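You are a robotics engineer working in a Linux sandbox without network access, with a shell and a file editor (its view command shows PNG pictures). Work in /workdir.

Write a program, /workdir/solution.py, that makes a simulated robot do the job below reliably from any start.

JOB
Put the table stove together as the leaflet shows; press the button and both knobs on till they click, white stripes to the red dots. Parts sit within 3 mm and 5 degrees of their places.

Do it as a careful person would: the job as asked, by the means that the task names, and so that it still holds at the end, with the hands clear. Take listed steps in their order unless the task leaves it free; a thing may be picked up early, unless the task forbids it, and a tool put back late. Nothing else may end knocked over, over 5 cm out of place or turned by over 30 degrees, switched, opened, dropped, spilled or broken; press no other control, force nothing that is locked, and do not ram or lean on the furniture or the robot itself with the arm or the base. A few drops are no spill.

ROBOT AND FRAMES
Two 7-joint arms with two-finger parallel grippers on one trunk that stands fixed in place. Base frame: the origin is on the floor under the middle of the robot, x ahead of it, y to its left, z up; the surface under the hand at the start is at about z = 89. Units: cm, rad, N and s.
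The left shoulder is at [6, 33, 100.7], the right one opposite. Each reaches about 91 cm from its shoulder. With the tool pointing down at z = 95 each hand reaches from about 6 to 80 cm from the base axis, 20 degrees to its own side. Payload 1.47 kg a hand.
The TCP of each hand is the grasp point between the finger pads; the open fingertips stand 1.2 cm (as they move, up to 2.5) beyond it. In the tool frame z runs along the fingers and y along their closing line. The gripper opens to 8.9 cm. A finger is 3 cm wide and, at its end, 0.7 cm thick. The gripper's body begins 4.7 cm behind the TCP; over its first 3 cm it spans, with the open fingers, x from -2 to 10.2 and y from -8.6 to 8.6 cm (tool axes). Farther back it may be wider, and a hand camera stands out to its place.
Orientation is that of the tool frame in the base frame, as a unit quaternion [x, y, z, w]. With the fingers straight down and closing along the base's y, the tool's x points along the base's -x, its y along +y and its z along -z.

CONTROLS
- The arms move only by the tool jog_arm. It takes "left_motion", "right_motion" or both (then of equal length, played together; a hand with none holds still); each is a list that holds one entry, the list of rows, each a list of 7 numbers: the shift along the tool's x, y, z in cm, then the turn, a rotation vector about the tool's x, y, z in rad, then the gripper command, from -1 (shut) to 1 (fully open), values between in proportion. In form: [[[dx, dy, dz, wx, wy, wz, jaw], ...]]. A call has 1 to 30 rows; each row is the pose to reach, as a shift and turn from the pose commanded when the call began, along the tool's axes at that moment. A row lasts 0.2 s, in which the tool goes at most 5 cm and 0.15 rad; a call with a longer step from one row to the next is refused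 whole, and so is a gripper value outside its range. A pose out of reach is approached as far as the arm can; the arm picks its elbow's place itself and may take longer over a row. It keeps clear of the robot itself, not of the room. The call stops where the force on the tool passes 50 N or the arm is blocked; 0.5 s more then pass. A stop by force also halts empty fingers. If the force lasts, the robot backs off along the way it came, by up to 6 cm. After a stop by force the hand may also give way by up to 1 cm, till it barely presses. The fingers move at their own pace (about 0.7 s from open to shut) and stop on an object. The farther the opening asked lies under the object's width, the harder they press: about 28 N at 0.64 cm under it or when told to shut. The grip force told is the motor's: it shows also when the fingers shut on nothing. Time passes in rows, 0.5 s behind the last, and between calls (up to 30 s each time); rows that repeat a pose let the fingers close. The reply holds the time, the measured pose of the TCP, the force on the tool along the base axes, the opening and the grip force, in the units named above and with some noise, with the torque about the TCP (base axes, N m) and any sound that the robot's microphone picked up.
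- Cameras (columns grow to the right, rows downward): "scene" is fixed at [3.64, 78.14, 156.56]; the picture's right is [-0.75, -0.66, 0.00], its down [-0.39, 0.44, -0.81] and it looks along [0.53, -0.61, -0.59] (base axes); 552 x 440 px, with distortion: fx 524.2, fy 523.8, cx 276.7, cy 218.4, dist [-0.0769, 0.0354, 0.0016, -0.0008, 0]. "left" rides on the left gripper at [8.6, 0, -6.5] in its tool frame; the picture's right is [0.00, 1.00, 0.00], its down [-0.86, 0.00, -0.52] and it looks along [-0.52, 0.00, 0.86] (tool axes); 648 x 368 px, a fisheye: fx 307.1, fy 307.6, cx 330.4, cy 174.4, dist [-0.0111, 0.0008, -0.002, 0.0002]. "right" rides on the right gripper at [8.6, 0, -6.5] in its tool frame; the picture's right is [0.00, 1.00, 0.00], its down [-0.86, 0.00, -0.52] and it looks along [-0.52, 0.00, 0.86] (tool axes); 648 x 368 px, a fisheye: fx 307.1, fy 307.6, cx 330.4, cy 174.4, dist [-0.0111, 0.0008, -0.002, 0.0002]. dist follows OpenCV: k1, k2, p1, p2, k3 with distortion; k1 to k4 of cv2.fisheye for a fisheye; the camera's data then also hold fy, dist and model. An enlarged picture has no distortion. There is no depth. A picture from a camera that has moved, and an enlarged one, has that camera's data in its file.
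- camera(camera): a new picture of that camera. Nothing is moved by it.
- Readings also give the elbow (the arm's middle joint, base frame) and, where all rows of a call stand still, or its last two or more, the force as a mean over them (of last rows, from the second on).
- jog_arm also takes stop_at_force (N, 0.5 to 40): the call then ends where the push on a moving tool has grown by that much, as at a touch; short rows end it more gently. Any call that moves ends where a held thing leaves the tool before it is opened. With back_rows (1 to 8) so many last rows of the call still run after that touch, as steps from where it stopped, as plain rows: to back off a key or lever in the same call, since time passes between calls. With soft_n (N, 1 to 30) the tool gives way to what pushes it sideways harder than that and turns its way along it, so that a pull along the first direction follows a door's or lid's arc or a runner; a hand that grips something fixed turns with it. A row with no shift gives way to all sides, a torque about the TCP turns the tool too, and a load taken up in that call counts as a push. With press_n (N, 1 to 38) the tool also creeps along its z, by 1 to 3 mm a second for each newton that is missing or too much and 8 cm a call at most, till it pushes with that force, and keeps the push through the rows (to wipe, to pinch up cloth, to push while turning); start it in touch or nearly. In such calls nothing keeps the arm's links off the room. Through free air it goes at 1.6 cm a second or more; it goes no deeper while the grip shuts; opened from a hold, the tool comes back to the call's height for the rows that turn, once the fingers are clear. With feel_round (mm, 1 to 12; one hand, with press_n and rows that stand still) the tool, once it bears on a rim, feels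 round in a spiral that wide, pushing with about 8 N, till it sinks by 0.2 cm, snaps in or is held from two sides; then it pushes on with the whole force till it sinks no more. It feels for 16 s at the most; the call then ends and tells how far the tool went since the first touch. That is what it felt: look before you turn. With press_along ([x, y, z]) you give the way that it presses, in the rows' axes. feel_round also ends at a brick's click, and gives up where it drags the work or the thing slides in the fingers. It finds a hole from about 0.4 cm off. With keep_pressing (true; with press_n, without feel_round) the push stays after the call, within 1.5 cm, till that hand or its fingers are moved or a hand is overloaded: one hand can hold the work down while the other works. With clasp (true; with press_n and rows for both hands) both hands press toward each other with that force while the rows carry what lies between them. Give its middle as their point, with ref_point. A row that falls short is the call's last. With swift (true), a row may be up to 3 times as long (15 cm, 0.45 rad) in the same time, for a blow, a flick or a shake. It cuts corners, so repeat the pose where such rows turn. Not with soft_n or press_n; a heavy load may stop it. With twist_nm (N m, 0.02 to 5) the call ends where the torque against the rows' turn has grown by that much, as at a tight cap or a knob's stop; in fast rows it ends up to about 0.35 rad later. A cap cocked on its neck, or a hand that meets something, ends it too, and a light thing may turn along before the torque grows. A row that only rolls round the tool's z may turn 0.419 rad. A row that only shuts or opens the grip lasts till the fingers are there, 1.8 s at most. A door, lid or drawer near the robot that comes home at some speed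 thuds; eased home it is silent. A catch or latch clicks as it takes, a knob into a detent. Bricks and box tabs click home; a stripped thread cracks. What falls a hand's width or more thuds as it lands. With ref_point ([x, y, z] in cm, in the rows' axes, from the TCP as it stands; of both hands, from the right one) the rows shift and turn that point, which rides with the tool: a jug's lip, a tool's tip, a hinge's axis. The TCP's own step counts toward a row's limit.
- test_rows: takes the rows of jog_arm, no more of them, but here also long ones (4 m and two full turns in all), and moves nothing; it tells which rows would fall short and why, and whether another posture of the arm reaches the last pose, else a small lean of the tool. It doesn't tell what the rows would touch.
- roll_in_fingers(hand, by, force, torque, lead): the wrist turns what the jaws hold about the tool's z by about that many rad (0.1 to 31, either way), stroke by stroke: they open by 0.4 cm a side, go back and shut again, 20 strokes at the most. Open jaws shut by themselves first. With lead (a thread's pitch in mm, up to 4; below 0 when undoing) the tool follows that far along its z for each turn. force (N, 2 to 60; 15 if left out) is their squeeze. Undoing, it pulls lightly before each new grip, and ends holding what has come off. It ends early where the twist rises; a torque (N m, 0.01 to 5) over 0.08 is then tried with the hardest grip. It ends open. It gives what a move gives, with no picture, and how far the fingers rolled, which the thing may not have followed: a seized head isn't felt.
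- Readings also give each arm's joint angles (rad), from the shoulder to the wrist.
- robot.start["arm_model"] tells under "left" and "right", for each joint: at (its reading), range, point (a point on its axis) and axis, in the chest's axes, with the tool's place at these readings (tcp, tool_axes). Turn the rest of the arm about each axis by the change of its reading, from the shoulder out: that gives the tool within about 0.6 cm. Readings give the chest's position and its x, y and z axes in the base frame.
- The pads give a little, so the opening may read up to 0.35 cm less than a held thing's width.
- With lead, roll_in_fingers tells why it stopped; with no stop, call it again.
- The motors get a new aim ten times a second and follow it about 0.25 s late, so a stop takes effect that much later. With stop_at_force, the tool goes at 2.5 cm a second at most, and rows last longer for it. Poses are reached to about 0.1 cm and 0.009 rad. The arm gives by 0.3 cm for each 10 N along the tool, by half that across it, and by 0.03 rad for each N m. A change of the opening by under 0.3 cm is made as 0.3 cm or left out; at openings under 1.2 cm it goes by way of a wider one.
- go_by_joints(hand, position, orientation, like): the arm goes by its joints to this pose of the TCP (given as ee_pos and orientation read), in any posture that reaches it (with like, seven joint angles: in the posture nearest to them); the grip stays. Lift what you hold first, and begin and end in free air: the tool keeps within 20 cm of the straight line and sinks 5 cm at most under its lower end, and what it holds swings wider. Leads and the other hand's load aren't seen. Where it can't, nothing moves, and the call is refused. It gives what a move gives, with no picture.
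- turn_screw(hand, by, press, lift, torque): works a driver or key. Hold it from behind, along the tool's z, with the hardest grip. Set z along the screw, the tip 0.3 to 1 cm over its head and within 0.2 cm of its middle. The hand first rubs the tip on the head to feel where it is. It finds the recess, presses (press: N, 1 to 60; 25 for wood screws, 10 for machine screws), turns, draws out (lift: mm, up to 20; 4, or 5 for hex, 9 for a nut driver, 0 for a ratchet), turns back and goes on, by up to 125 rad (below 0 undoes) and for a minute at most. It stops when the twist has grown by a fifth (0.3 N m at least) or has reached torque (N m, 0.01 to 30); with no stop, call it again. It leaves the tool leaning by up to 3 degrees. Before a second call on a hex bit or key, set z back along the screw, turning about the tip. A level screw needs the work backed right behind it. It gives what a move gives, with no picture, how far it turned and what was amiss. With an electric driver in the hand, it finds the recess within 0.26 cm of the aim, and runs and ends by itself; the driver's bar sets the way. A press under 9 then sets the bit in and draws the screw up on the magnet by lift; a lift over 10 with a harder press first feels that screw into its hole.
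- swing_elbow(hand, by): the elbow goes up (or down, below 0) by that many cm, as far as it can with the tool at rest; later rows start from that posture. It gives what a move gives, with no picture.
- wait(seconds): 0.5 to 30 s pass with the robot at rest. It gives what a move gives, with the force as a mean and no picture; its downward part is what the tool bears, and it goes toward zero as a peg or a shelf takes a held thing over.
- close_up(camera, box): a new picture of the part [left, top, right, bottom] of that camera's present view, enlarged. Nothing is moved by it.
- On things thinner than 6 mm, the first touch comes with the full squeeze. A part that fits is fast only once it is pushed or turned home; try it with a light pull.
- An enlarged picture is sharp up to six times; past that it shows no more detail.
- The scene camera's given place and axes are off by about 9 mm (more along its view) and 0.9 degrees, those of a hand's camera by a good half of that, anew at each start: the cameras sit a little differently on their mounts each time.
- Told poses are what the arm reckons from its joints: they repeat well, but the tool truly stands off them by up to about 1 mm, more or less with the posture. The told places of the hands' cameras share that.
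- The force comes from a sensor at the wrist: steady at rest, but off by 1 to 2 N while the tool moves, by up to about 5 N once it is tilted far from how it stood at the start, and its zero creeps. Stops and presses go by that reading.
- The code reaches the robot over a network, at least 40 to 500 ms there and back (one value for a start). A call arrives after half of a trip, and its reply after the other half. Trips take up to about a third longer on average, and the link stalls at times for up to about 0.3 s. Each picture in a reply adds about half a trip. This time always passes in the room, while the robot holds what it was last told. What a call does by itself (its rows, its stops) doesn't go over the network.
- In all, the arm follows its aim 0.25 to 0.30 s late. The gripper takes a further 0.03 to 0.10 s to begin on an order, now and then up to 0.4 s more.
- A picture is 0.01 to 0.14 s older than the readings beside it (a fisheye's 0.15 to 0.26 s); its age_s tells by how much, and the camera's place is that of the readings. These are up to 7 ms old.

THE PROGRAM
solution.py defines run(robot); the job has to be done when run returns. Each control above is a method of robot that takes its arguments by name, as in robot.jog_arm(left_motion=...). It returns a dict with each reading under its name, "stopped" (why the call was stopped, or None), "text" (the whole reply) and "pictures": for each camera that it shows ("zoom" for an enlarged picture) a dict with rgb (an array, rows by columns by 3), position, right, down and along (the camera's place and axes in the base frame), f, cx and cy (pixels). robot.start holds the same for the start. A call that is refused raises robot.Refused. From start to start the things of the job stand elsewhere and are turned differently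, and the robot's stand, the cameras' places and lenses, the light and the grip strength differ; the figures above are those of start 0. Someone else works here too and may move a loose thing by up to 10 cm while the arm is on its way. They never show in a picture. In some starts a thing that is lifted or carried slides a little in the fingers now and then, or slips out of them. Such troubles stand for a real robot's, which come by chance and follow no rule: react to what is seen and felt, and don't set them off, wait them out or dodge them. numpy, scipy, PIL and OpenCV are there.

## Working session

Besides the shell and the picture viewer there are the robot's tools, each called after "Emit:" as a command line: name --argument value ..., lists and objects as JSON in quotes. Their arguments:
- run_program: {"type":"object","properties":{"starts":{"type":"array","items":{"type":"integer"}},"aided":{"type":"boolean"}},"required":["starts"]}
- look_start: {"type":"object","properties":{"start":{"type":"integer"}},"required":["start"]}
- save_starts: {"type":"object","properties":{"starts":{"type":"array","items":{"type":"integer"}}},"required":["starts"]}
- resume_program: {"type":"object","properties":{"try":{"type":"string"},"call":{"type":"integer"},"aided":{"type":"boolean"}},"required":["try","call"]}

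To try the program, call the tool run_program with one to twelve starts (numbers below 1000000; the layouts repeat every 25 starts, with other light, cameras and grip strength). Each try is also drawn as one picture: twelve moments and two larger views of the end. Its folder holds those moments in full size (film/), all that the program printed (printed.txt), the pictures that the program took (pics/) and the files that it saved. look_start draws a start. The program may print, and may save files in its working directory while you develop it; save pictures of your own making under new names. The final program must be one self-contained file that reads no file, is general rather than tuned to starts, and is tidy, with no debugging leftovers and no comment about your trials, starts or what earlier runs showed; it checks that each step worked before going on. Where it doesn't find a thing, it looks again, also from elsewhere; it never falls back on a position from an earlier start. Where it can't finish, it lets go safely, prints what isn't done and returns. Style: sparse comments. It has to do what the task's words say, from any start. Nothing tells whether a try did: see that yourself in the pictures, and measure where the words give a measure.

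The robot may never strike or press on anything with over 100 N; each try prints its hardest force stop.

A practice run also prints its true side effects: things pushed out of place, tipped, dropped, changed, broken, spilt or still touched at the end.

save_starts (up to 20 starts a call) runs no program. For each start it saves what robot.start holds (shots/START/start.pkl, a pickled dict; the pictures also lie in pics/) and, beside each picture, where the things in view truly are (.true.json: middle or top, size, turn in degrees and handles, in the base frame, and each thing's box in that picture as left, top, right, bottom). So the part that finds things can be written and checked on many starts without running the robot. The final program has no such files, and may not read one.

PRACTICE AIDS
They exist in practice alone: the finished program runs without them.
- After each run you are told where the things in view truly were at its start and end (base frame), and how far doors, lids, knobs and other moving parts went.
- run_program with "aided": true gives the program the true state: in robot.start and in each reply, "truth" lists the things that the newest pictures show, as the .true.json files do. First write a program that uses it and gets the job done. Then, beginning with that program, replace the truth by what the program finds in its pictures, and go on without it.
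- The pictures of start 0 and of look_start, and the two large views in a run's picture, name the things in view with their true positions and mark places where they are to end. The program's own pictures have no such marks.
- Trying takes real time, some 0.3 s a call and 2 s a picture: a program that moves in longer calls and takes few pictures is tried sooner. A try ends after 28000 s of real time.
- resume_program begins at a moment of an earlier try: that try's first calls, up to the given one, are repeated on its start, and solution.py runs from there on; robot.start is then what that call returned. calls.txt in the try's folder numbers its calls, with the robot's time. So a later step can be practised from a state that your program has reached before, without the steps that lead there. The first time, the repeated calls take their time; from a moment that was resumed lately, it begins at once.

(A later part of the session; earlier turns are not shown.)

Emit:
run_program --starts '[1,2,3,4,5,6]' --aided true

```text
start 1: the program ran to its end; ended at 538 s after 364 calls; force stops 0; side effects: none; picture: runs/007_start1/film.png
truly, at the start (base frame, cm): table stove middle [63.9, 9.1, 92.6], turned -86.0 degrees; brass mixing tube middle [52.1, 49.2, 90.5], turned -95.0 degrees; large burner crown middle [59.5, 47.9, 90.9], turned -95.0 degrees; large burner lid middle [58.8, 38.4, 90.1], turned -95.0 degrees; stove grate middle [75.8, 45.1, 91.8], turned -23.0 degrees; brass mixing tube middle [52.8, -19.2, 90.5], turned 106.0 degrees; small burner crown middle [57.9, -20.9, 90.9], turned -84.0 degrees; small burner lid middle [58.9, -30.4, 90.1], turned -84.0 degrees; stove grate middle [82.0, -26.3, 91.8], turned 74.0 degrees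; stove knob middle [51.2, 38.3, 90.6], turned -95.0 degrees; stove knob middle [51.5, -31.9, 90.6], turned -84.0 degrees; igniter button middle [50.9, -26.2, 90.1], turned -84.0 degrees; white stove parts tray middle [64.4, -25.0, 89.5], turned -84.0 degrees
truly, at the end (base frame, cm): table stove middle [63.9, 9.1, 92.6], turned -86.0 degrees; large burner crown middle [65.4, 18.9, 96.5], turned -121.0 degrees; large burner lid middle [65.4, 18.9, 98.1], turned -106.0 degrees; stove grate middle [65.5, 18.9, 97.6], turned 4.0 degrees; small burner crown middle [66.9, -0.6, 96.5], turned -64.0 degrees; small burner lid middle [67.0, -0.6, 98.1], turned -49.0 degrees; stove grate middle [66.9, -0.6, 97.6], turned 94.0 degrees; stove knob middle [53.4, 13.7, 96.2], turned -86.0 degrees; igniter button middle [52.8, 22.3, 95.8], turned -64.0 degrees
1  0.006  0.005] loose 0.85 [-0.066  0.034 -0.027 -0.     0.006  0.005] w 1.22 TRUE d=[-0.052  0.098  0.007] yaw -5.0 tilt 0
 held 0.92 [-0.03   0.    -0.041  0.    -0.005 -0.003] loose 0.72 [ 0.159 -0.001  0.206 -0.001  0.022 -0.001] w 1.22 TRUE d=[0.008 0.088 0.033] yaw -5.0 tilt 0
 held 0.96 [-0.03   0.    -0.041  0.001 -0.005 -0.002] loose 0.96 [-0.036 -0.    -0.048  0.001 -0.005 -0.002] w 1.22 TRUE d=[0.005 0.072 0.077] yaw 3.0 tilt 0
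 stove 0.95 155 [ 0.168  0.007 -0.012  0.     0.     0.01 ]
 held 0.96 [-0.006  0.    -0.009  0.001  0.    -0.002] loose 0.96 [-0.006  0.    -0.01   0.001  0.    -0.003] w 1.22 TRUE d=[-0.069  0.103  0.1  ] yaw 4.0 tilt 0
  lowered [-0.044  0.082  0.093] F [-0.4 -0.1  3.4] T [0.   0.11 0.  ] w 1.22
  pressed [-0.054  0.082  0.063] F [-5.7 -3.  16.8] T [-0.14  0.32  0.01] w 1.22
    moving 335 [0.048 0.08  0.002 0.    0.001 0.001]
 check 0.76 [ 0.058 -0.005  0.162  0.004 -0.002  0.017] TRUE d=[-0.105  0.02   0.099] yaw 5.0 tilt 0
STEP button (left) call 335 t 493.8
 survey [('button', 1.0, [50.9, -26.3, 89.3])]
 examine [(0.89, [50.95, -26.2, 89.39])]
 examine [(1.0, [50.94, -26.2, 89.42])]
 examined 0.97 [ 50.944 -26.203  89.455  -0.005   0.01    0.   ] TRUE d=[-0.052 -0.001 -0.105] yaw 6.0 tilt 0
 gripped right w 1.75 F 27.7 [ 0.1 -0.3  0.1] turn,lean (0.11321605232968768, array([ 0.075, -0.29 ,  0.   ])) off [-0.028 -0.043  0.011 -0.003 -0.001 -0.002]
 held 1.0 [ 0.029  0.033 -0.008  0.001  0.02   0.   ] loose 1.0 [-0.017  0.033 -0.062  0.002 -0.016  0.   ] w 1.75 TRUE d=[-0.084  0.026  0.011] yaw 6.0 tilt 0
 held 0.98 [-0.001 -0.001 -0.002 -0.    -0.002  0.   ] loose 0.98 [-0.031 -0.    -0.039 -0.001 -0.026  0.   ] w 1.75 TRUE d=[-0.043  0.047 -0.058] yaw 6.0 tilt 0
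 held 0.97 [ 0.002  0.001 -0.001 -0.001 -0.     0.   ] loose 0.97 [-0.016  0.002 -0.024 -0.003 -0.015  0.   ] w 1.75 TRUE d=[-0.036  0.046 -0.066] yaw 26.0 tilt 1
    moving 354 [-0.042  0.078 -0.01   0.     0.001  0.001]
 stove 1.0 90 [ 0.035 -0.008  0.004 -0.     0.     0.   ]
 held 0.98 [ 0.001 -0.002 -0.002  0.002  0.003 -0.   ] loose 0.98 [-0.027 -0.004 -0.038  0.004 -0.019 -0.   ] w 1.75 TRUE d=[-0.034  0.035 -0.059] yaw 26.0 tilt 1
  lowered [0.053 0.063 0.182] F [-1.1  0.5  4.4] T [0.09 0.08 0.04] w 1.75
     358 jog_arm ['heard: snap']
  pressed [-0.007  0.103  0.042] F [-3.8 -2.8 12.6] T [0.02 0.12 0.02] w 1.75
 check 1.0 [ 0.012  0.029  0.04   0.001 -0.001 -0.   ] TRUE d=[-0.056  0.082  0.05 ] yaw 26.0 tilt 0
END calls 364 cpu 25.6 elbow -47.01

start 2: the program ran to its end; ended at 584 s after 340 calls; force stops 0; side effects: none; picture: runs/007_start2/film.png
truly, at the start (base frame, cm): table stove middle [58.0, 9.5, 92.6], turned -94.0 degrees; brass mixing tube middle [40.8, 49.6, 90.5], turned -92.0 degrees; large burner crown middle [48.3, 48.6, 90.9], turned -92.0 degrees; large burner lid middle [49.4, 40.3, 90.1], turned 70.0 degrees; stove grate middle [68.3, 40.1, 91.8], turned -96.0 degrees; brass mixing tube middle [43.1, -18.9, 90.5], turned -88.0 degrees; small burner crown middle [49.2, -18.7, 90.9], turned -17.0 degrees; small burner lid middle [50.9, -28.9, 90.1], turned -88.0 degrees; stove grate middle [69.5, -24.6, 91.8], turned 136.0 degrees; stove knob middle [40.4, 38.6, 90.6], turned -92.0 degrees; stove knob middle [43.5, -29.9, 90.6], turned -88.0 degrees; igniter button middle [43.3, -24.1, 90.1], turned -88.0 degrees; white stove parts tray middle [56.8, -23.9, 89.5], turned -88.0 degrees
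truly, at the end (base frame, cm): table stove middle [58.0, 9.5, 92.6], turned -94.0 degrees; large burner crown middle [61.0, 19.0, 96.5], turned -171.0 degrees; large burner lid middle [61.0, 19.0, 98.1], turned 36.0 degrees; stove grate middle [61.0, 19.0, 97.6], turned -94.0 degrees; small burner crown middle [59.6, -0.5, 96.5], turned -6.0 degrees; small burner lid middle [59.6, -0.5, 98.1], turned -63.0 degrees; stove grate middle [59.6, -0.5, 97.6], turned 86.0 degrees; stove knob middle [48.3, 15.7, 96.3], turned -94.0 degrees; stove knob middle [47.5, 4.9, 96.3], turned -94.0 degrees; igniter button middle [49.0, 24.2, 95.8], turned -42.0 degrees; grey stove parts tray middle [54.1, 43.6, 89.5], turned -92.0 degrees; white stove parts tray middle [56.8, -23.9, 89.5], turned -88.0 degrees
1 -0.089  0.    -0.001  0.001]
 stove 0.95 156 [ 0.11   0.034 -0.02  -0.     0.     0.003]
 held 0.96 [-0.007  0.    -0.01   0.     0.     0.001] loose 0.96 [-0.008 -0.    -0.011  0.     0.     0.002] w 1.18 TRUE d=[-0.071  0.043  0.056] yaw -4.0 tilt 0
     304 jog_arm ['TOUCH']
  lowered [0.047 0.03  0.616] F [ 0.3  0.3 -0.2] T [-0.02  0.13  0.  ] w 1.18
  pressed [0.027 0.05  0.546] F [-6.3 -6.1 23.1] T [-0.25  0.44  0.04] w 1.18
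 check 0.78 [-0.026 -0.005  0.149  0.001  0.009  0.007] TRUE d=[-0.074  0.047  0.083] yaw -4.0 tilt 0
STEP button (left) call 309 t 527.0
 survey [('button', 1.0, [43.2, -24.2, 89.3])]
    moving 315 [ 0.04   0.087 -0.058 -0.002 -0.002  0.   ]
 examine [(0.94, [43.24, -24.13, 89.51])]
    moving 317 [ 0.051  0.073 -0.047 -0.002 -0.002  0.001]
 examine [(0.96, [43.24, -24.12, 89.46])]
 examined 0.95 [ 43.238 -24.12   89.439  -0.006  -0.005   0.   ] TRUE d=[ 0.066  0.015 -0.089] yaw 2.0 tilt 0
 gripped left w 1.81 F 27.5 [ 0.2 -0.1  0.1] turn,lean (-0.05515129224301596, array([-0.133, -0.074,  0.   ])) off [ 0.006  0.02  -0.063 -0.003  0.002  0.001]
    moving 324 [ 0.035  0.089 -0.019 -0.003 -0.002  0.002]
 held 0.87 [-0.017  0.042 -0.005  0.001 -0.007 -0.   ] loose 0.88 [-0.022  0.042 -0.008  0.001 -0.012  0.   ] w 1.81 TRUE d=[ 0.002  0.056 -0.008] yaw 2.0 tilt 0
    moving 326 [ 0.047  0.082 -0.001 -0.003 -0.002  0.001]
 held 0.82 [ 0.006 -0.002  0.007  0.     0.004 -0.   ] loose 0.82 [ 0.011 -0.002  0.013  0.001  0.006 -0.   ] w 1.81 TRUE d=[ 0.019  0.05  -0.088] yaw 2.0 tilt 0
    moving 329 [ 0.013  0.108 -0.086 -0.002 -0.002  0.001]
 held 0.55 [-0.006  0.002  0.    -0.     0.    -0.   ] loose 0.55 [ 0.012  0.004  0.024 -0.001  0.006 -0.   ] w 1.78 TRUE d=[ 0.012  0.045 -0.051] yaw 50.0 tilt 0
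    moving 330 [ 0.025  0.107 -0.093 -0.002 -0.002  0.001]
 stove 0.84 85 [-0.062 -0.052  0.009 -0.    -0.    -0.002]
    moving 332 [ 0.011  0.111 -0.024 -0.001 -0.002  0.002]
 held 0.55 [ 0.001  0.002 -0.    -0.     0.002  0.   ] loose 0.55 [ 0.02   0.004  0.025 -0.001  0.008  0.   ] w 1.78 TRUE d=[-0.016  0.047 -0.019] yaw 49.0 tilt 0
     333 jog_arm ['TOUCH']
  lowered [0.046 0.08  0.124] F [0.  0.8 0.9] T [0.03 0.04 0.03] w 1.78
     334 jog_arm ['heard: snap']
  pressed [ 0.106  0.1   -0.166] F [-5.7  4.5 16.8] T [0.08 0.16 0.05] w 1.78
    moving 338 [ 0.036  0.085 -0.044 -0.002 -0.001 -0.   ]
 check 1.0 [ 0.033  0.026  0.062  0.002  0.005 -0.   ] TRUE d=[0.017 0.05  0.03 ] yaw 48.0 tilt 0
END calls 340 cpu 21.9 elbow -47.91

start 3: the program ran to its end; ended at 499 s after 350 calls; force stops 0; side effects: none; picture: runs/007_start3/film.png
truly, at the start (base frame, cm): table stove middle [60.7, -6.5, 92.6], turned -90.0 degrees; brass mixing tube middle [46.5, 33.1, 90.5], turned -87.0 degrees; large burner crown middle [54.1, 32.9, 90.9], turned -87.0 degrees; large burner lid middle [55.9, 23.3, 90.1], turned 133.0 degrees; stove grate middle [71.7, 26.3, 91.8], turned 74.0 degrees; brass mixing tube middle [49.9, -34.3, 90.5], turned -70.0 degrees; small burner crown middle [58.5, -37.1, 90.9], turned -85.0 degrees; small burner lid middle [56.7, -46.5, 90.1], turned -85.0 degrees; stove grate middle [70.2, -40.4, 92.0], turned -85.0 degrees; stove knob middle [47.2, 22.1, 90.6], turned -87.0 degrees; stove knob middle [49.3, -47.9, 90.6], turned -85.0 degrees; igniter button middle [48.8, -42.1, 90.1], turned -85.0 degrees; grey stove parts tray middle [60.3, 28.4, 89.5], turned -87.0 degrees
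truly, at the end (base frame, cm): table stove middle [60.7, -6.5, 92.6], turned -90.0 degrees; large burner crown middle [63.0, 3.4, 96.5], turned -117.0 degrees; large burner lid middle [63.0, 3.3, 98.1], turned 118.0 degrees; stove grate middle [63.0, 3.4, 97.6], turned 90.0 degrees; small burner crown middle [63.0, -16.3, 96.5], turned -70.0 degrees; small burner lid middle [63.0, -16.3, 98.1], turned -55.0 degrees; stove grate middle [62.9, -16.3, 97.6], turned -90.0 degrees; stove knob middle [50.6, -1.1, 96.3], turned -92.0 degrees; stove knob middle [50.6, -11.9, 96.2], turned -90.0 degrees; igniter button middle [50.6, 7.5, 95.8], turned -55.0 degrees; grey stove parts tray middle [60.3, 28.4, 89.5], turned -87.0 degrees; white stove parts tray middle [62.2, -41.1, 89.5], turned -85.0 degrees
096 -0.026 -0.051 -0.001 -0.004  0.001]
 held 0.87 [-0.    -0.002 -0.001  0.    -0.     0.   ] loose 0.94 [-0.098 -0.001 -0.126 -0.003 -0.013 -0.   ] w 1.2 TRUE d=[-0.039 -0.079 -0.138] yaw 0.0 tilt 1
     314 jog_arm ['TOUCH']
  lowered [0.103 0.015 0.195] F [ 1.5 -0.3  1.7] T [ 0.05  0.02 -0.01] w 1.2
     315 jog_arm ['heard: snap']
  pressed [0.123 0.015 0.065] F [-5.1 -4.6 20.9] T [-0.16  0.36  0.12] w 1.2
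    moving 319 [-0.076 -0.023 -0.056 -0.001 -0.003  0.001]
 check 0.83 [0.019 0.036 0.05  0.001 0.01  0.012] TRUE d=[-0.022 -0.022 -0.014] yaw 0.0 tilt 0
STEP button (left) call 319 t 454.1
 survey [('button', 1.0, [48.6, -42.2, 89.3])]
    moving 324 [-0.094 -0.029 -0.041 -0.001 -0.005  0.001]
 examine [(0.91, [48.75, -42.04, 89.37])]
    moving 326 [-0.082 -0.029 -0.047  0.001 -0.004  0.002]
 examine [(0.89, [48.79, -42.03, 89.46])]
 examined 0.8 [ 48.784 -42.03   89.434  -0.003  -0.012   0.   ] TRUE d=[ 0.025 -0.072 -0.084] yaw 5.0 tilt 0
 gripped right w 1.8 F 26.5 [0.1 0.  0.6] turn,lean (-0.048985420292488424, array([ 0.004, -0.002,  0.   ])) off [ 0.025 -0.007 -0.016  0.004  0.001 -0.005]
    moving 333 [-0.084 -0.02  -0.038 -0.001 -0.005  0.001]
 held 0.99 [ 0.14   0.02  -0.01  -0.    -0.007 -0.   ] loose 1.0 [ 0.136  0.02  -0.012 -0.001 -0.013 -0.   ] w 1.8 TRUE d=[-0.04   0.006 -0.011] yaw 5.0 tilt 0
    moving 335 [-0.097 -0.038 -0.066 -0.001 -0.004  0.001]
 held 1.0 [ 0.002  0.003  0.001 -0.    -0.004 -0.   ] loose 1.0 [ 0.003  0.003  0.001 -0.001  0.001 -0.   ] w 1.8 TRUE d=[-0.075 -0.026 -0.041] yaw 5.0 tilt 0
    moving 338 [-0.071 -0.034 -0.046 -0.    -0.004 -0.   ]
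 held 1.0 [-0.001  0.001 -0.    -0.001  0.001  0.   ] loose 1.0 [-0.001  0.002 -0.001 -0.003  0.002  0.   ] w 1.8 TRUE d=[ 0.029 -0.111 -0.038] yaw 35.0 tilt 1
    moving 339 [-0.07  -0.035 -0.056 -0.    -0.004 -0.   ]
 stove 0.98 91 [-0.016  0.023 -0.    -0.     0.     0.001]
    moving 342 [-0.057 -0.055 -0.054  0.001 -0.004  0.   ]
 held 0.98 [ 0.005  0.001  0.002 -0.001  0.003  0.   ] loose 0.98 [ 0.006  0.001  0.003 -0.002  0.005  0.   ] w 1.8 TRUE d=[ 0.001 -0.054 -0.029] yaw 35.0 tilt 1
  lowered [0.067 0.027 0.103] F [ 1.4 -1.7  5.2] T [ 0.03 -0.04 -0.01] w 1.8
     344 jog_arm ['heard: snap']
  pressed [ 0.107  0.017 -0.037] F [-2.9 -5.5 17.4] T [-0.14  0.07  0.  ] w 1.8
    moving 348 [-0.082 -0.032 -0.065 -0.    -0.005  0.001]
 check 1.0 [-0.013  0.003  0.045  0.002 -0.002  0.   ] TRUE d=[-0.02  -0.045  0.041] yaw 35.0 tilt 0
END calls 350 cpu 22.8 elbow -47.9

start 4: the program ran to its end; ended at 549 s after 337 calls; force stops 0; side effects: none; picture: runs/007_start4/film.png
truly, at the start (base frame, cm): table stove middle [61.7, 9.6, 92.6], turned -95.0 degrees; brass mixing tube middle [54.7, 49.2, 90.5], turned -91.0 degrees; large burner crown middle [62.2, 48.3, 90.9], turned -91.0 degrees; large burner lid middle [61.9, 38.7, 90.1], turned -91.0 degrees; stove grate middle [78.6, 43.0, 92.0], turned -21.0 degrees; brass mixing tube middle [52.9, -18.8, 90.5], turned -91.0 degrees; small burner crown middle [58.4, -17.9, 90.9], turned 1.0 degrees; small burner lid middle [60.3, -29.1, 90.1], turned -91.0 degrees; stove grate middle [82.5, -25.7, 91.8], turned -45.0 degrees; stove knob middle [54.4, 38.2, 90.6], turned -91.0 degrees; stove knob middle [52.8, -29.8, 90.6], turned -91.0 degrees; igniter button middle [52.9, -24.0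, 90.1], turned -91.0 degrees
truly, at the end (base frame, cm): table stove middle [61.7, 9.6, 92.6], turned -95.0 degrees; large burner crown middle [64.8, 19.3, 96.5], turned -125.0 degrees; large burner lid middle [64.9, 19.2, 98.1], turned -111.0 degrees; stove grate middle [64.9, 19.3, 97.6], turned -5.0 degrees; small burner crown middle [63.2, -0.3, 96.5], turned 11.0 degrees; small burner lid middle [63.2, -0.2, 98.1], turned -66.0 degrees; stove grate middle [63.1, -0.2, 97.6], turned -95.0 degrees; stove knob middle [52.1, 15.8, 96.3], turned -94.0 degrees; stove knob middle [51.2, 5.2, 96.3], turned -94.0 degrees; igniter button middle [52.9, 24.4, 95.8], turned -65.0 degrees
 127 [-0.068 -0.073 -0.01  -0.     0.     0.   ]
    moving 302 [-0.03  -0.081 -0.029 -0.001 -0.002 -0.   ]
 held 0.93 [-0.001 -0.002 -0.002  0.001 -0.     0.001] loose 0.93 [-0.001 -0.003 -0.002  0.002 -0.     0.002] w 1.22 TRUE d=[-0.028 -0.007  0.06 ] yaw -5.0 tilt 0
     303 jog_arm ['TOUCH']
  lowered [ 0.021 -0.013  0.123] F [-0.5 -0.3  1.5] T [ 0.05 -0.06  0.01] w 1.22
  pressed [ 0.031 -0.023  0.093] F [-6.2 -6.2 18.9] T [-0.14  0.16  0.  ] w 1.22
    moving 308 [-0.024 -0.13  -0.023  0.002 -0.001 -0.001]
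 check 0.56 [ 0.057  0.08   0.202 -0.018 -0.001 -0.043] TRUE d=[0.008 0.077 0.091] yaw -4.0 tilt 0
STEP button (left) call 308 t 498.6
 survey [('button', 1.0, [52.9, -24.0, 89.3])]
    moving 313 [-0.034 -0.102 -0.03   0.001 -0.001  0.   ]
 examine [(1.0, [52.83, -23.92, 89.43])]
    moving 315 [-0.041 -0.059 -0.058  0.001  0.001 -0.   ]
 examine [(0.99, [52.84, -23.95, 89.46])]
 examined 0.77 [ 52.848 -23.949  89.483  -0.002   0.001   0.   ] TRUE d=[ 0.051 -0.052 -0.133] yaw -1.0 tilt 0
 gripped right w 1.76 F 27.7 [-0.1 -0.7 -1.2] turn,lean (0.0717867225477864, array([ 0.108, -0.388,  0.   ])) off [ 0.002 -0.006  0.022  0.004  0.003  0.   ]
    moving 321 [-0.031 -0.117 -0.033  0.001 -0.003 -0.001]
 held 0.96 [ 0.098 -0.044 -0.005 -0.002  0.019 -0.   ] loose 0.97 [ 0.08  -0.046 -0.033 -0.003  0.007 -0.   ] w 1.76 TRUE d=[ 0.026 -0.034 -0.045] yaw 0.0 tilt 0
    moving 323 [-0.057 -0.112  0.019  0.001 -0.003 -0.001]
 held 0.99 [-0.     0.005 -0.002 -0.002  0.    -0.   ] loose 0.98 [-0.028  0.001 -0.048 -0.002 -0.02  -0.   ] w 1.76 TRUE d=[-0.051 -0.053 -0.065] yaw 0.0 tilt 0
    moving 326 [-0.057 -0.121  0.007 -0.    -0.001  0.001]
 held 0.93 [ 0.003  0.004 -0.001 -0.001  0.002 -0.   ] loose 0.93 [-0.005  0.003 -0.014 -0.001 -0.003 -0.   ] w 1.76 TRUE d=[ 0.026 -0.047 -0.128] yaw 25.0 tilt 1
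    moving 327 [-0.052 -0.129  0.009 -0.    -0.001  0.001]
 stove 1.0 64 [-0.05  -0.001 -0.009 -0.     0.    -0.001]
 held 0.95 [ 0.     0.    -0.001 -0.001 -0.     0.   ] loose 0.95 [-0.008 -0.    -0.013 -0.001 -0.005  0.   ] w 1.76 TRUE d=[ 0.011 -0.054 -0.106] yaw 25.0 tilt 1
  lowered [0.056 0.016 0.223] F [ 2.  -0.8  3.3] T [ 0.16 -0.07  0.06] w 1.76
     331 jog_arm ['heard: snap']
  pressed [ 0.116 -0.034  0.123] F [ 0.1 -5.  11.6] T [0.06 0.06 0.03] w 1.76
    moving 335 [-0.03  -0.088  0.016  0.001 -0.002 -0.001]
 check 0.97 [ 0.029  0.001  0.048  0.004 -0.002  0.   ] TRUE d=[ 0.051 -0.051  0.055] yaw 25.0 tilt 0
END calls 337 cpu 22.4 elbow -46.9

start 5: the program ran to its end; ended at 602 s after 336 calls; force stops 0; side effects: none; picture: runs/007_start5/film.png
truly, at the start (base frame, cm): table stove middle [59.6, 4.3, 92.6], turned -86.0 degrees; brass mixing tube middle [46.6, 41.7, 90.5], turned -90.0 degrees; large burner crown middle [54.1, 41.1, 90.9], turned -90.0 degrees; large burner lid middle [55.3, 32.7, 90.1], turned -178.0 degrees; stove grate middle [76.3, 36.1, 91.8], turned -106.0 degrees; brass mixing tube middle [47.1, -22.5, 90.5], turned -161.0 degrees; small burner crown middle [55.1, -25.8, 90.9], turned -85.0 degrees; small burner lid middle [56.0, -35.3, 90.1], turned -85.0 degrees; stove grate middle [70.4, -30.9, 91.8], turned 30.0 degrees; stove knob middle [46.7, 30.7, 90.6], turned -90.0 degrees; stove knob middle [48.6, -36.7, 90.6], turned -85.0 degrees; igniter button middle [48.1, -31.0, 90.1], turned -85.0 degrees; white stove parts tray middle [61.5, -30.0, 89.5], turned -85.0 degrees; grey stove parts tray middle [60.1, 36.3, 89.5], turned -90.0 degrees
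truly, at the end (base frame, cm): table stove middle [59.6, 4.3, 92.6], turned -86.0 degrees; large burner crown middle [61.3, 14.3, 96.5], turned -136.0 degrees; large burner lid middle [61.3, 14.3, 98.1], turned -160.0 degrees; stove grate middle [61.3, 14.3, 97.6], turned -86.0 degrees; small burner crown middle [62.5, -5.3, 96.5], turned -65.0 degrees; small burner lid middle [62.5, -5.3, 98.1], turned -51.0 degrees; stove grate middle [62.5, -5.2, 97.6], turned 4.0 degrees; stove knob middle [49.2, 9.1, 96.3], turned -89.0 degrees; stove knob middle [49.9, -1.7, 96.3], turned -85.0 degrees; igniter button middle [48.6, 17.7, 95.8], turned -66.0 degrees; grey stove parts tray middle [60.1, 36.3, 89.5], turned -90.0 degrees; white stove parts tray middle [61.5, -30.0, 89.5], turned -85.0 degrees
03 -0.034 -0.    -0.004  0.002] w 1.2 TRUE d=[-0.033 -0.022  0.026] yaw 4.0 tilt 0
 stove 0.96 143 [ 0.031 -0.037 -0.024 -0.     0.     0.005]
    moving 302 [-0.062 -0.048 -0.036 -0.001 -0.001 -0.002]
 held 0.96 [-0.005 -0.    -0.005  0.     0.     0.   ] loose 0.96 [-0.006 -0.    -0.006  0.    -0.     0.001] w 1.2 TRUE d=[ 0.014 -0.043  0.079] yaw 4.0 tilt 0
  lowered [0.023 0.015 0.108] F [-0.8 -0.4  5. ] T [-0.14  0.07  0.01] w 1.2
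  pressed [0.043 0.005 0.088] F [-5.9 -3.9 18.7] T [-0.27  0.25  0.01] w 1.2
    moving 308 [-0.053 -0.056 -0.035 -0.001 -0.    -0.002]
 check 0.8 [ 0.001 -0.01   0.184 -0.004  0.007  0.024] TRUE d=[ 0.018 -0.032  0.117] yaw 5.0 tilt 0
STEP button (left) call 308 t 548.3
 survey [('button', 0.83, [47.8, -31.0, 89.3])]
    moving 313 [-0.076 -0.029 -0.013  0.001 -0.001 -0.002]
 examine [(0.96, [48.02, -30.94, 89.36])]
    moving 315 [-0.087 -0.027  0.001 -0.    -0.002 -0.002]
 examine [(0.96, [48.03, -30.95, 89.37])]
 examined 0.97 [ 48.021 -30.95   89.354  -0.001  -0.007   0.   ] TRUE d=[ 0.084 -0.051 -0.004] yaw 5.0 tilt 0
 gripped right w 1.75 F 24.4 [ 0.4  0.8 -0.1] turn,lean (-0.05207363180352065, array([-0.   , -0.102,  0.   ])) off [ 0.04   0.04  -0.004 -0.     0.002  0.004]
    moving 320 [-0.075 -0.032 -0.029 -0.    -0.003 -0.003]
 held 0.93 [ 0.113 -0.054  0.035 -0.    -0.006 -0.   ] loose 0.93 [ 0.126 -0.055  0.048 -0.    -0.004 -0.   ] w 1.75 TRUE d=[ 0.047 -0.028  0.04 ] yaw 6.0 tilt 0
 held 1.0 [ 0.012  0.001  0.019 -0.     0.005  0.   ] loose 1.0 [ 0.016  0.001  0.02  -0.001  0.012  0.   ] w 1.75 TRUE d=[-0.066 -0.026  0.023] yaw 6.0 tilt 0
    moving 325 [-0.097 -0.08  -0.022 -0.001 -0.002 -0.002]
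 held 0.99 [ 0.013 -0.001  0.015 -0.     0.012  0.   ] loose 0.99 [ 0.019 -0.     0.021 -0.001  0.013 -0.   ] w 1.75 TRUE d=[-0.009 -0.064 -0.025] yaw 24.0 tilt 0
    moving 326 [-0.094 -0.089 -0.022 -0.001 -0.002 -0.002]
 stove 0.92 87 [-0.02   0.008  0.003 -0.     0.     0.001]
    moving 328 [-0.071 -0.055 -0.048  0.    -0.001 -0.002]
 held 0.93 [ 0.01   0.001  0.01  -0.    -0.    -0.   ] loose 0.89 [ 0.015  0.001  0.015 -0.     0.004 -0.   ] w 1.75 TRUE d=[ 0.006 -0.08  -0.085] yaw 24.0 tilt 0
  lowered [ 0.09  -0.004  0.134] F [2.4 1.1 3.7] T [-0.09  0.03  0.  ] w 1.75
     330 jog_arm ['heard: snap']
  pressed [ 0.13  -0.024  0.024] F [-1.2 -4.9 14.6] T [-0.23  0.09  0.02] w 1.75
 check 1.0 [ 0.041 -0.006  0.03   0.001 -0.003 -0.   ] TRUE d=[0.005 0.002 0.069] yaw 24.0 tilt 0
END calls 336 cpu 23.5 elbow -47.4

start 6: the program ran to its end; ended at 530 s after 365 calls; force stops 0; side effects: none; picture: runs/007_start6/film.png
truly, at the start (base frame, cm): table stove middle [57.2, 3.4, 92.6], turned -94.0 degrees; brass mixing tube middle [47.5, 43.4, 90.5], turned -87.0 degrees; large burner crown middle [55.0, 43.1, 90.9], turned -87.0 degrees; large burner lid middle [54.6, 35.9, 90.1], turned -2.0 degrees; stove grate middle [77.6, 38.8, 91.8], turned 55.0 degrees; brass mixing tube middle [47.5, -22.4, 90.5], turned 164.0 degrees; small burner crown middle [55.2, -25.1, 90.9], turned -177.0 degrees; small burner lid middle [57.9, -35.0, 90.1], turned -87.0 degrees; stove grate middle [71.6, -32.1, 91.8], turned -136.0 degrees; stove knob middle [48.0, 32.4, 90.6], turned -87.0 degrees; stove knob middle [50.4, -36.1, 90.6], turned -87.0 degrees; igniter button middle [50.1, -30.3, 90.1], turned -87.0 degrees; grey stove parts tray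 middle [61.2, 38.6, 89.5], turned -87.0 degrees; white stove parts tray middle [63.6, -29.8, 89.5], turned -87.0 degrees
truly, at the end (base frame, cm): table stove middle [57.2, 3.4, 92.6], turned -94.0 degrees; large burner crown middle [60.3, 13.0, 96.5], turned -167.0 degrees; large burner lid middle [60.4, 13.0, 98.1], turned -22.0 degrees; stove grate middle [60.3, 13.0, 97.6], turned 86.0 degrees; small burner crown middle [58.8, -6.5, 96.5], turned -166.0 degrees; small burner lid middle [58.7, -6.5, 98.1], turned -61.0 degrees; stove grate middle [58.8, -6.5, 97.6], turned 176.0 degrees; stove knob middle [47.6, 9.5, 96.2], turned -94.0 degrees; stove knob middle [46.8, -1.2, 96.3], turned -95.0 degrees; igniter button middle [48.2, 18.1, 95.8], turned -62.0 degrees; grey stove parts tray middle [61.2, 38.6, 89.5], turned -87.0 degrees; white stove parts tray middle [63.5, -29.8, 89.5], turned -87.0 degrees
 0.96 [ 0.062 -0.007  0.086  0.001  0.009  0.004] w 1.19 TRUE d=[-0.     0.015  0.048] yaw -4.0 tilt 0
    moving 326 [-0.006 -0.106 -0.02  -0.001 -0.002  0.   ]
 stove 0.97 147 [ 0.01  -0.011 -0.002  0.     0.     0.003]
    moving 329 [-0.002 -0.081 -0.019 -0.003 -0.003  0.   ]
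 held 0.85 [-0.004 -0.001 -0.005  0.    -0.001  0.001] loose 0.96 [ 0.067 -0.002  0.093  0.001  0.009  0.001] w 1.19 TRUE d=[ 0.028 -0.022  0.075] yaw -4.0 tilt 1
     330 jog_arm ['TOUCH']
  lowered [ 0.011 -0.066  0.44 ] F [ 0.2  0.5 -0.3] T [-0.09  0.04  0.02] w 1.19
  pressed [-0.009 -0.016 -0.03 ] F [-5.7 -5.7 16.8] T [-0.25  0.24  0.01] w 1.19
 check 0.74 [ 0.064  0.018  0.185  0.001  0.001 -0.001] TRUE d=[0.018 0.003 0.059] yaw -5.0 tilt 0
STEP button (left) call 335 t 484.4
 survey [('button', 1.0, [49.9, -30.3, 89.3])]
 examine [(0.93, [49.98, -30.32, 89.41])]
    moving 342 [-0.042 -0.096 -0.008 -0.002 -0.001 -0.001]
 examine [(0.96, [49.99, -30.27, 89.45])]
 examined 0.66 [ 49.99  -30.273  89.445  -0.001  -0.006   0.   ] TRUE d=[ 0.015 -0.027 -0.095] yaw 3.0 tilt 0
 gripped right w 1.78 F 27.6 [ 0.2  0.2 -0.3] turn,lean (-0.05606056563184225, array([ 0.  , -0.15,  0.  ])) off [-0.023 -0.013  0.     0.     0.    -0.006]
    moving 348 [-0.054 -0.091 -0.026 -0.    -0.002  0.001]
 held 0.98 [-0.006 -0.026 -0.001  0.     0.     0.   ] loose 0.98 [-0.008 -0.027 -0.002  0.002 -0.001  0.   ] w 1.78 TRUE d=[-0.021  0.009 -0.012] yaw 4.0 tilt 1
    moving 350 [-0.042 -0.076  0.025 -0.001 -0.002  0.001]
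 held 1.0 [ 0.002 -0.003  0.008  0.001 -0.003 -0.   ] loose 1.0 [ 0.008 -0.004  0.013  0.002  0.002  0.   ] w 1.78 TRUE d=[-0.063  0.017 -0.002] yaw 4.0 tilt 1
 held 0.93 [ 0.005 -0.002  0.008  0.     0.001 -0.   ] loose 0.93 [ 0.014 -0.002  0.015  0.001  0.011 -0.   ] w 1.78 TRUE d=[ 0.016 -0.045 -0.077] yaw 29.0 tilt 1
    moving 354 [-0.022 -0.073 -0.027 -0.002 -0.003  0.001]
 stove 0.98 93 [-0.056  0.003 -0.001 -0.     0.     0.001]
 held 0.55 [-0.07  -0.     0.002  0.    -0.01   0.   ] loose 0.93 [ 0.002 -0.001  0.117  0.     0.003 -0.   ] w 1.78 TRUE d=[-0.018 -0.037  0.084] yaw 28.0 tilt 0
  lowered [ 0.073 -0.001  0.019] F [ 0.4 -0.8  2.5] T [-0.07  0.01  0.02] w 1.78
     359 jog_arm ['heard: snap']
  pressed [ 0.073 -0.041 -0.091] F [-3.  -6.5 13.5] T [-0.21  0.09 -0.02] w 1.78
    moving 363 [ 0.001 -0.086  0.    -0.002 -0.002  0.   ]
 check 1.0 [ 0.028  0.009  0.017  0.001 -0.002  0.   ] TRUE d=[-0.017 -0.046  0.016] yaw 28.0 tilt 0
END calls 365 cpu 23.0 elbow -45.51
```

```bash
cd /workdir; ls runs; grep -H -E "TROUBLE|END|calib|Error|heard|ELBOW" runs/0*_start[1-6]/printed.txt | cut -c1-220 | grep -v snap | head -80
```

```text
002_start0
003_start0
004_start0
005_start0
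006_start0
007_start1
007_start2
007_start3
007_start4
007_start5
007_start6
runs/007_start1/printed.txt: calib right [ 0.086 -0.088  0.012 -0.003 -0.001 -0.002] [66.191  9.233 94.976  0.     0.     0.078] [1.0, 1.0, 1.0, 1.0, 1.0] rms [1.5 1.2 1.1 1.5 2. ]
runs/007_start1/printed.txt: calib left [-0.24  -0.3    0.098  0.001  0.003  0.001] [66.159  9.126 95.002  0.     0.     0.067] [1.0, 0.99, 0.99, 0.99, 0.99] rms [3.5 3.5 3.4 3.9 3.3]
runs/007_start1/printed.txt:    ELBOW 271 [-2.29, -47.01, 125.59] [32.08, -33.09, 120.05]
runs/007_start1/printed.txt:END calls 364 cpu 25.6 elbow -47.01
runs/007_start2/printed.txt: calib right [-0.275 -0.323 -0.135  0.001  0.001 -0.   ] [60.319  9.288 94.977  0.     0.    -0.076] [0.99, 0.99, 0.99, 0.98, 0.99] rms [4.8 5.  5.5 5.1 5.6]
runs/007_start2/printed.txt: calib left [-0.645 -0.094  0.57   0.004  0.001  0.007] [60.252  9.247 95.007  0.     0.    -0.079] [1.0, 0.99, 1.0, 0.99, 0.99] rms [1.4 1.  1.3 1.3 1.2]
runs/007_start2/printed.txt:    ELBOW 191 [-3.82, -44.3, 126.5] [32.07, -33.09, 120.03]
runs/007_start2/printed.txt:    ELBOW 253 [-1.8, -47.91, 125.31] [31.93, -32.97, 119.93]
runs/007_start2/printed.txt:END calls 340 cpu 21.9 elbow -47.91
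runs/007_start3/printed.txt: calib right [-0.289 -0.446 -0.784 -0.01   0.001 -0.009] [62.983 -6.463 94.971  0.     0.    -0.   ] [1.0, 1.0, 1.0, 0.98, 1.0] rms [ 9.7 10.8 10.4 10.8 11.1]
runs/007_start3/printed.txt: calib left [ 0.357 -0.452 -0.169 -0.008  0.006 -0.007] [62.99  -6.514 94.987  0.     0.    -0.001] [0.99, 0.99, 0.98, 0.98, 0.98] rms [1.2 1.  1.3 1.4 1.4]
runs/007_start3/printed.txt:    ELBOW 149 [-1.72, -47.9, 125.3] [31.97, -32.98, 120.03]
runs/007_start3/printed.txt:    ELBOW 204 [-2.6, -46.7, 125.68] [32.08, -33.06, 119.96]
runs/007_start3/printed.txt:END calls 350 cpu 22.8 elbow -47.9
runs/007_start4/printed.txt: calib right [-0.979 -0.203  1.05  -0.001  0.003 -0.003] [64.041  9.431 94.978  0.     0.    -0.088] [1.0, 1.0, 0.99, 0.98, 1.0] rms [3.2 2.9 3.4 2.9 3.4]
runs/007_start4/printed.txt: calib left [-0.203 -0.116 -0.054 -0.002 -0.003 -0.005] [64.071  9.488 94.997  0.     0.    -0.088] [0.99, 0.98, 0.99, 0.98, 0.99] rms [0.8 0.7 0.9 1.  0.8]
runs/007_start4/printed.txt:    ELBOW 138 [-2.5, -46.9, 125.58] [32.01, -33.07, 119.93]
runs/007_start4/printed.txt:    ELBOW 193 [-3.2, -45.69, 126.0] [31.97, -33.03, 120.0]
runs/007_start4/printed.txt:    ELBOW 251 [-3.39, -45.31, 126.1] [32.0, -32.99, 119.97]
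runs/007_start4/printed.txt:END calls 337 cpu 22.4 elbow -46.9
runs/007_start5/printed.txt: calib right [-0.204 -0.056  0.156 -0.005 -0.012  0.002] [61.876  4.487 94.984  0.     0.     0.065] [0.99, 0.98, 0.99, 0.99, 0.99] rms [8.5 8.6 8.6 9.1 9. ]
runs/007_start5/printed.txt: calib left [-0.132  0.306  0.542  0.    -0.    -0.006] [61.875  4.525 94.994  0.     0.     0.061] [0.99, 0.99, 0.98, 0.99, 0.99] rms [2.  1.6 1.5 2.  1.5]
runs/007_start5/printed.txt:    ELBOW 193 [-4.09, -44.21, 126.39] [32.0, -33.13, 119.9]
runs/007_start5/printed.txt:    ELBOW 250 [-1.99, -47.4, 125.49] [31.99, -33.02, 120.03]
runs/007_start5/printed.txt:END calls 336 cpu 23.5 elbow -47.4
runs/007_start6/printed.txt: calib right [ 0.108  0.447  0.145  0.008 -0.002 -0.002] [59.522  3.213 94.97   0.     0.    -0.077] [1.0, 1.0, 1.0, 1.0, 1.0] rms [3.  3.3 2.9 3.  3.4]
runs/007_start6/printed.txt: calib left [-0.242  0.481 -0.121 -0.004  0.001 -0.002] [59.57   3.234 94.994  0.     0.    -0.079] [0.99, 0.98, 0.98, 0.99, 0.99] rms [1.2 1.2 1.  1.4 1.8]
runs/007_start6/printed.txt:    ELBOW 87 [-3.09, -45.51, 126.21] [32.07, -33.04, 120.07]
runs/007_start6/printed.txt:    ELBOW 201 [-3.7, -44.31, 126.5] [32.06, -33.02, 120.03]
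runs/007_start6/printed.txt:END calls 365 cpu 23.0 elbow -45.51
```

```bash
cd /workdir; for s in 1 2 3 4 5 6; do echo "== $s"; grep -v moving runs/007_start$s/printed.txt | awk '/^STEP/{n=$2 $3 $4} /lowered|pressed|heard/{if(n~/knob/)print n,$0} /TROUBLE|swing/{print}' | cut -c1-130; done | grep -v swing; grep -h swing runs/007_start1/printed.txt | cut -c1-200
```

```text
== 1
knob(left)call   lowered [-0.008  0.066  0.649] F [-0.3  0.7  1.3] T [ 0.   -0.02  0.01] w 1.22
knob(left)call      295 jog_arm ['heard: snap']
knob(left)call   pressed [0.062 0.056 0.049] F [-8.5  5.9 21.9] T [ 0.13  0.35 -0.02] w 1.22
knob(right)call   lowered [-0.044  0.082  0.093] F [-0.4 -0.1  3.4] T [0.   0.11 0.  ] w 1.22
knob(right)call   pressed [-0.054  0.082  0.063] F [-5.7 -3.  16.8] T [-0.14  0.32  0.01] w 1.22
== 2
knob(left)call   lowered [0.046 0.028 0.551] F [0.3 0.  0.3] T [0.05 0.03 0.03] w 1.18
knob(left)call   pressed [0.036 0.038 0.491] F [ 0.1 -0.1 -0.2] T [0.06 0.02 0.03] w 1.18
knob(right)call   lowered [0.047 0.03  0.616] F [ 0.3  0.3 -0.2] T [-0.02  0.13  0.  ] w 1.18
knob(right)call   pressed [0.027 0.05  0.546] F [-6.3 -6.1 23.1] T [-0.25  0.44  0.04] w 1.18
== 3
knob(left)call   lowered [ 0.008 -0.066  0.101] F [-2.1 -0.9  4.6] T [-0.01  0.01 -0.02] w 1.2
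knob(left)call   pressed [ 0.018 -0.096  0.071] F [-7.7  3.1 18.6] T [ 0.12  0.21 -0.02] w 1.2
knob(right)call   lowered [0.103 0.015 0.195] F [ 1.5 -0.3  1.7] T [ 0.05  0.02 -0.01] w 1.2
knob(right)call      315 jog_arm ['heard: snap']
knob(right)call   pressed [0.123 0.015 0.065] F [-5.1 -4.6 20.9] T [-0.16  0.36  0.12] w 1.2
== 4
knob(left)call   lowered [ 0.024 -0.049  0.659] F [-0.1  0.5  0.4] T [-0.08  0.08  0.  ] w 1.22
knob(left)call   pressed [-0.006 -0.039  0.559] F [-0.8  0.8  0.5] T [-0.13  0.09 -0.01] w 1.22
knob(right)call   lowered [ 0.021 -0.013  0.123] F [-0.5 -0.3  1.5] T [ 0.05 -0.06  0.01] w 1.22
knob(right)call   pressed [ 0.031 -0.023  0.093] F [-6.2 -6.2 18.9] T [-0.14  0.16  0.  ] w 1.22
== 5
knob(left)call   lowered [ 0.057 -0.039  0.07 ] F [-0.3 -0.3  0.9] T [ 0.04 -0.03 -0.02] w 1.2
knob(left)call   pressed [ 0.037 -0.059  0.04 ] F [-6.2  2.4 18.7] T [ 0.16  0.21 -0.02] w 1.2
knob(right)call   lowered [0.023 0.015 0.108] F [-0.8 -0.4  5. ] T [-0.14  0.07  0.01] w 1.2
knob(right)call   pressed [0.043 0.005 0.088] F [-5.9 -3.9 18.7] T [-0.27  0.25  0.01] w 1.2
== 6
knob(left)call   lowered [-0.028 -0.064  0.569] F [-1.  -0.4  0.7] T [ 0.04 -0.1   0.  ] w 1.19
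knob(left)call      300 jog_arm ['heard: snap']
knob(left)call   pressed [-0.068 -0.084 -0.061] F [-10.8   1.9  19.3] T [ 0.24  0.14 -0.11] w 1.19
knob(right)call   lowered [ 0.011 -0.066  0.44 ] F [ 0.2  0.5 -0.3] T [-0.09  0.04  0.02] w 1.19
knob(right)call   pressed [-0.009 -0.016 -0.03 ] F [-5.7 -5.7 16.8] T [-0.25  0.24  0.01] w 1.19
    swing {'hand': 'left', 'by': 1.8265951706209922} [ 22.1   23.01 123.71] -> [22.31, 24.09, 123.9] [60.14, 13.85, 107.92]
    swing {'hand': 'left', 'by': 2.000772337189952} [ 20.69  21.3  123.69] -> [21.12, 22.81, 124.2] [61.5, 14.22, 106.82]
    swing {'hand': 'left', 'by': 2.4499501353225455} [ -3.39  45.3  126.19] -> [-5.11, 40.9, 127.09] [31.99, 33.05, 119.94]
    swing {'hand': 'right', 'by': 2.0327071487590196} [ -4.21 -43.4  126.67] -> [-5.22, -40.3, 127.31] [32.14, -33.08, 120.06]
    swing {'hand': 'left', 'by': 2.528047538133153} [ -3.2   45.7  125.98] -> [-5.0, 41.3, 127.11] [32.03, 33.04, 120.04]
    swing {'hand': 'right', 'by': 1.9537989069617474} [ -4.4 -43.1 126.7] -> [-5.49, -39.9, 127.29] [32.02, -33.06, 119.92]
    swing {'hand': 'left', 'by': 2.280266612388992} [ 26.21  34.39 122.49] -> [25.2, 35.8, 123.21] [67.23, 48.79, 111.37]
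    swing {'hand': 'left', 'by': 1.8070850541684234} [ -4.61  42.39 126.91] -> [-5.2, 40.51, 127.2] [32.05, 33.03, 120.02]
    swing {'hand': 'right', 'by': 1.9230442487710775} [ 24.5  -24.81 122.51] -> [24.5, -24.81, 122.51] [72.88, -23.58, 111.82]
    swing {'hand': 'right', 'by': 1.8140784236236973} [ 28.82 -25.9  118.48] -> [28.79, -26.39, 118.57] [77.21, -25.0, 106.52]
    swing {'hand': 'right', 'by': 2.943115230578419} [ -2.29 -47.01 125.59] -> [-5.1, -40.69, 127.21] [32.11, -33.05, 120.04]
    swing {'hand': 'left', 'by': 2.1628296422412774} [ -4.02  44.19 126.4 ] -> [-5.09, 40.89, 127.09] [31.98, 32.91, 120.02]
```

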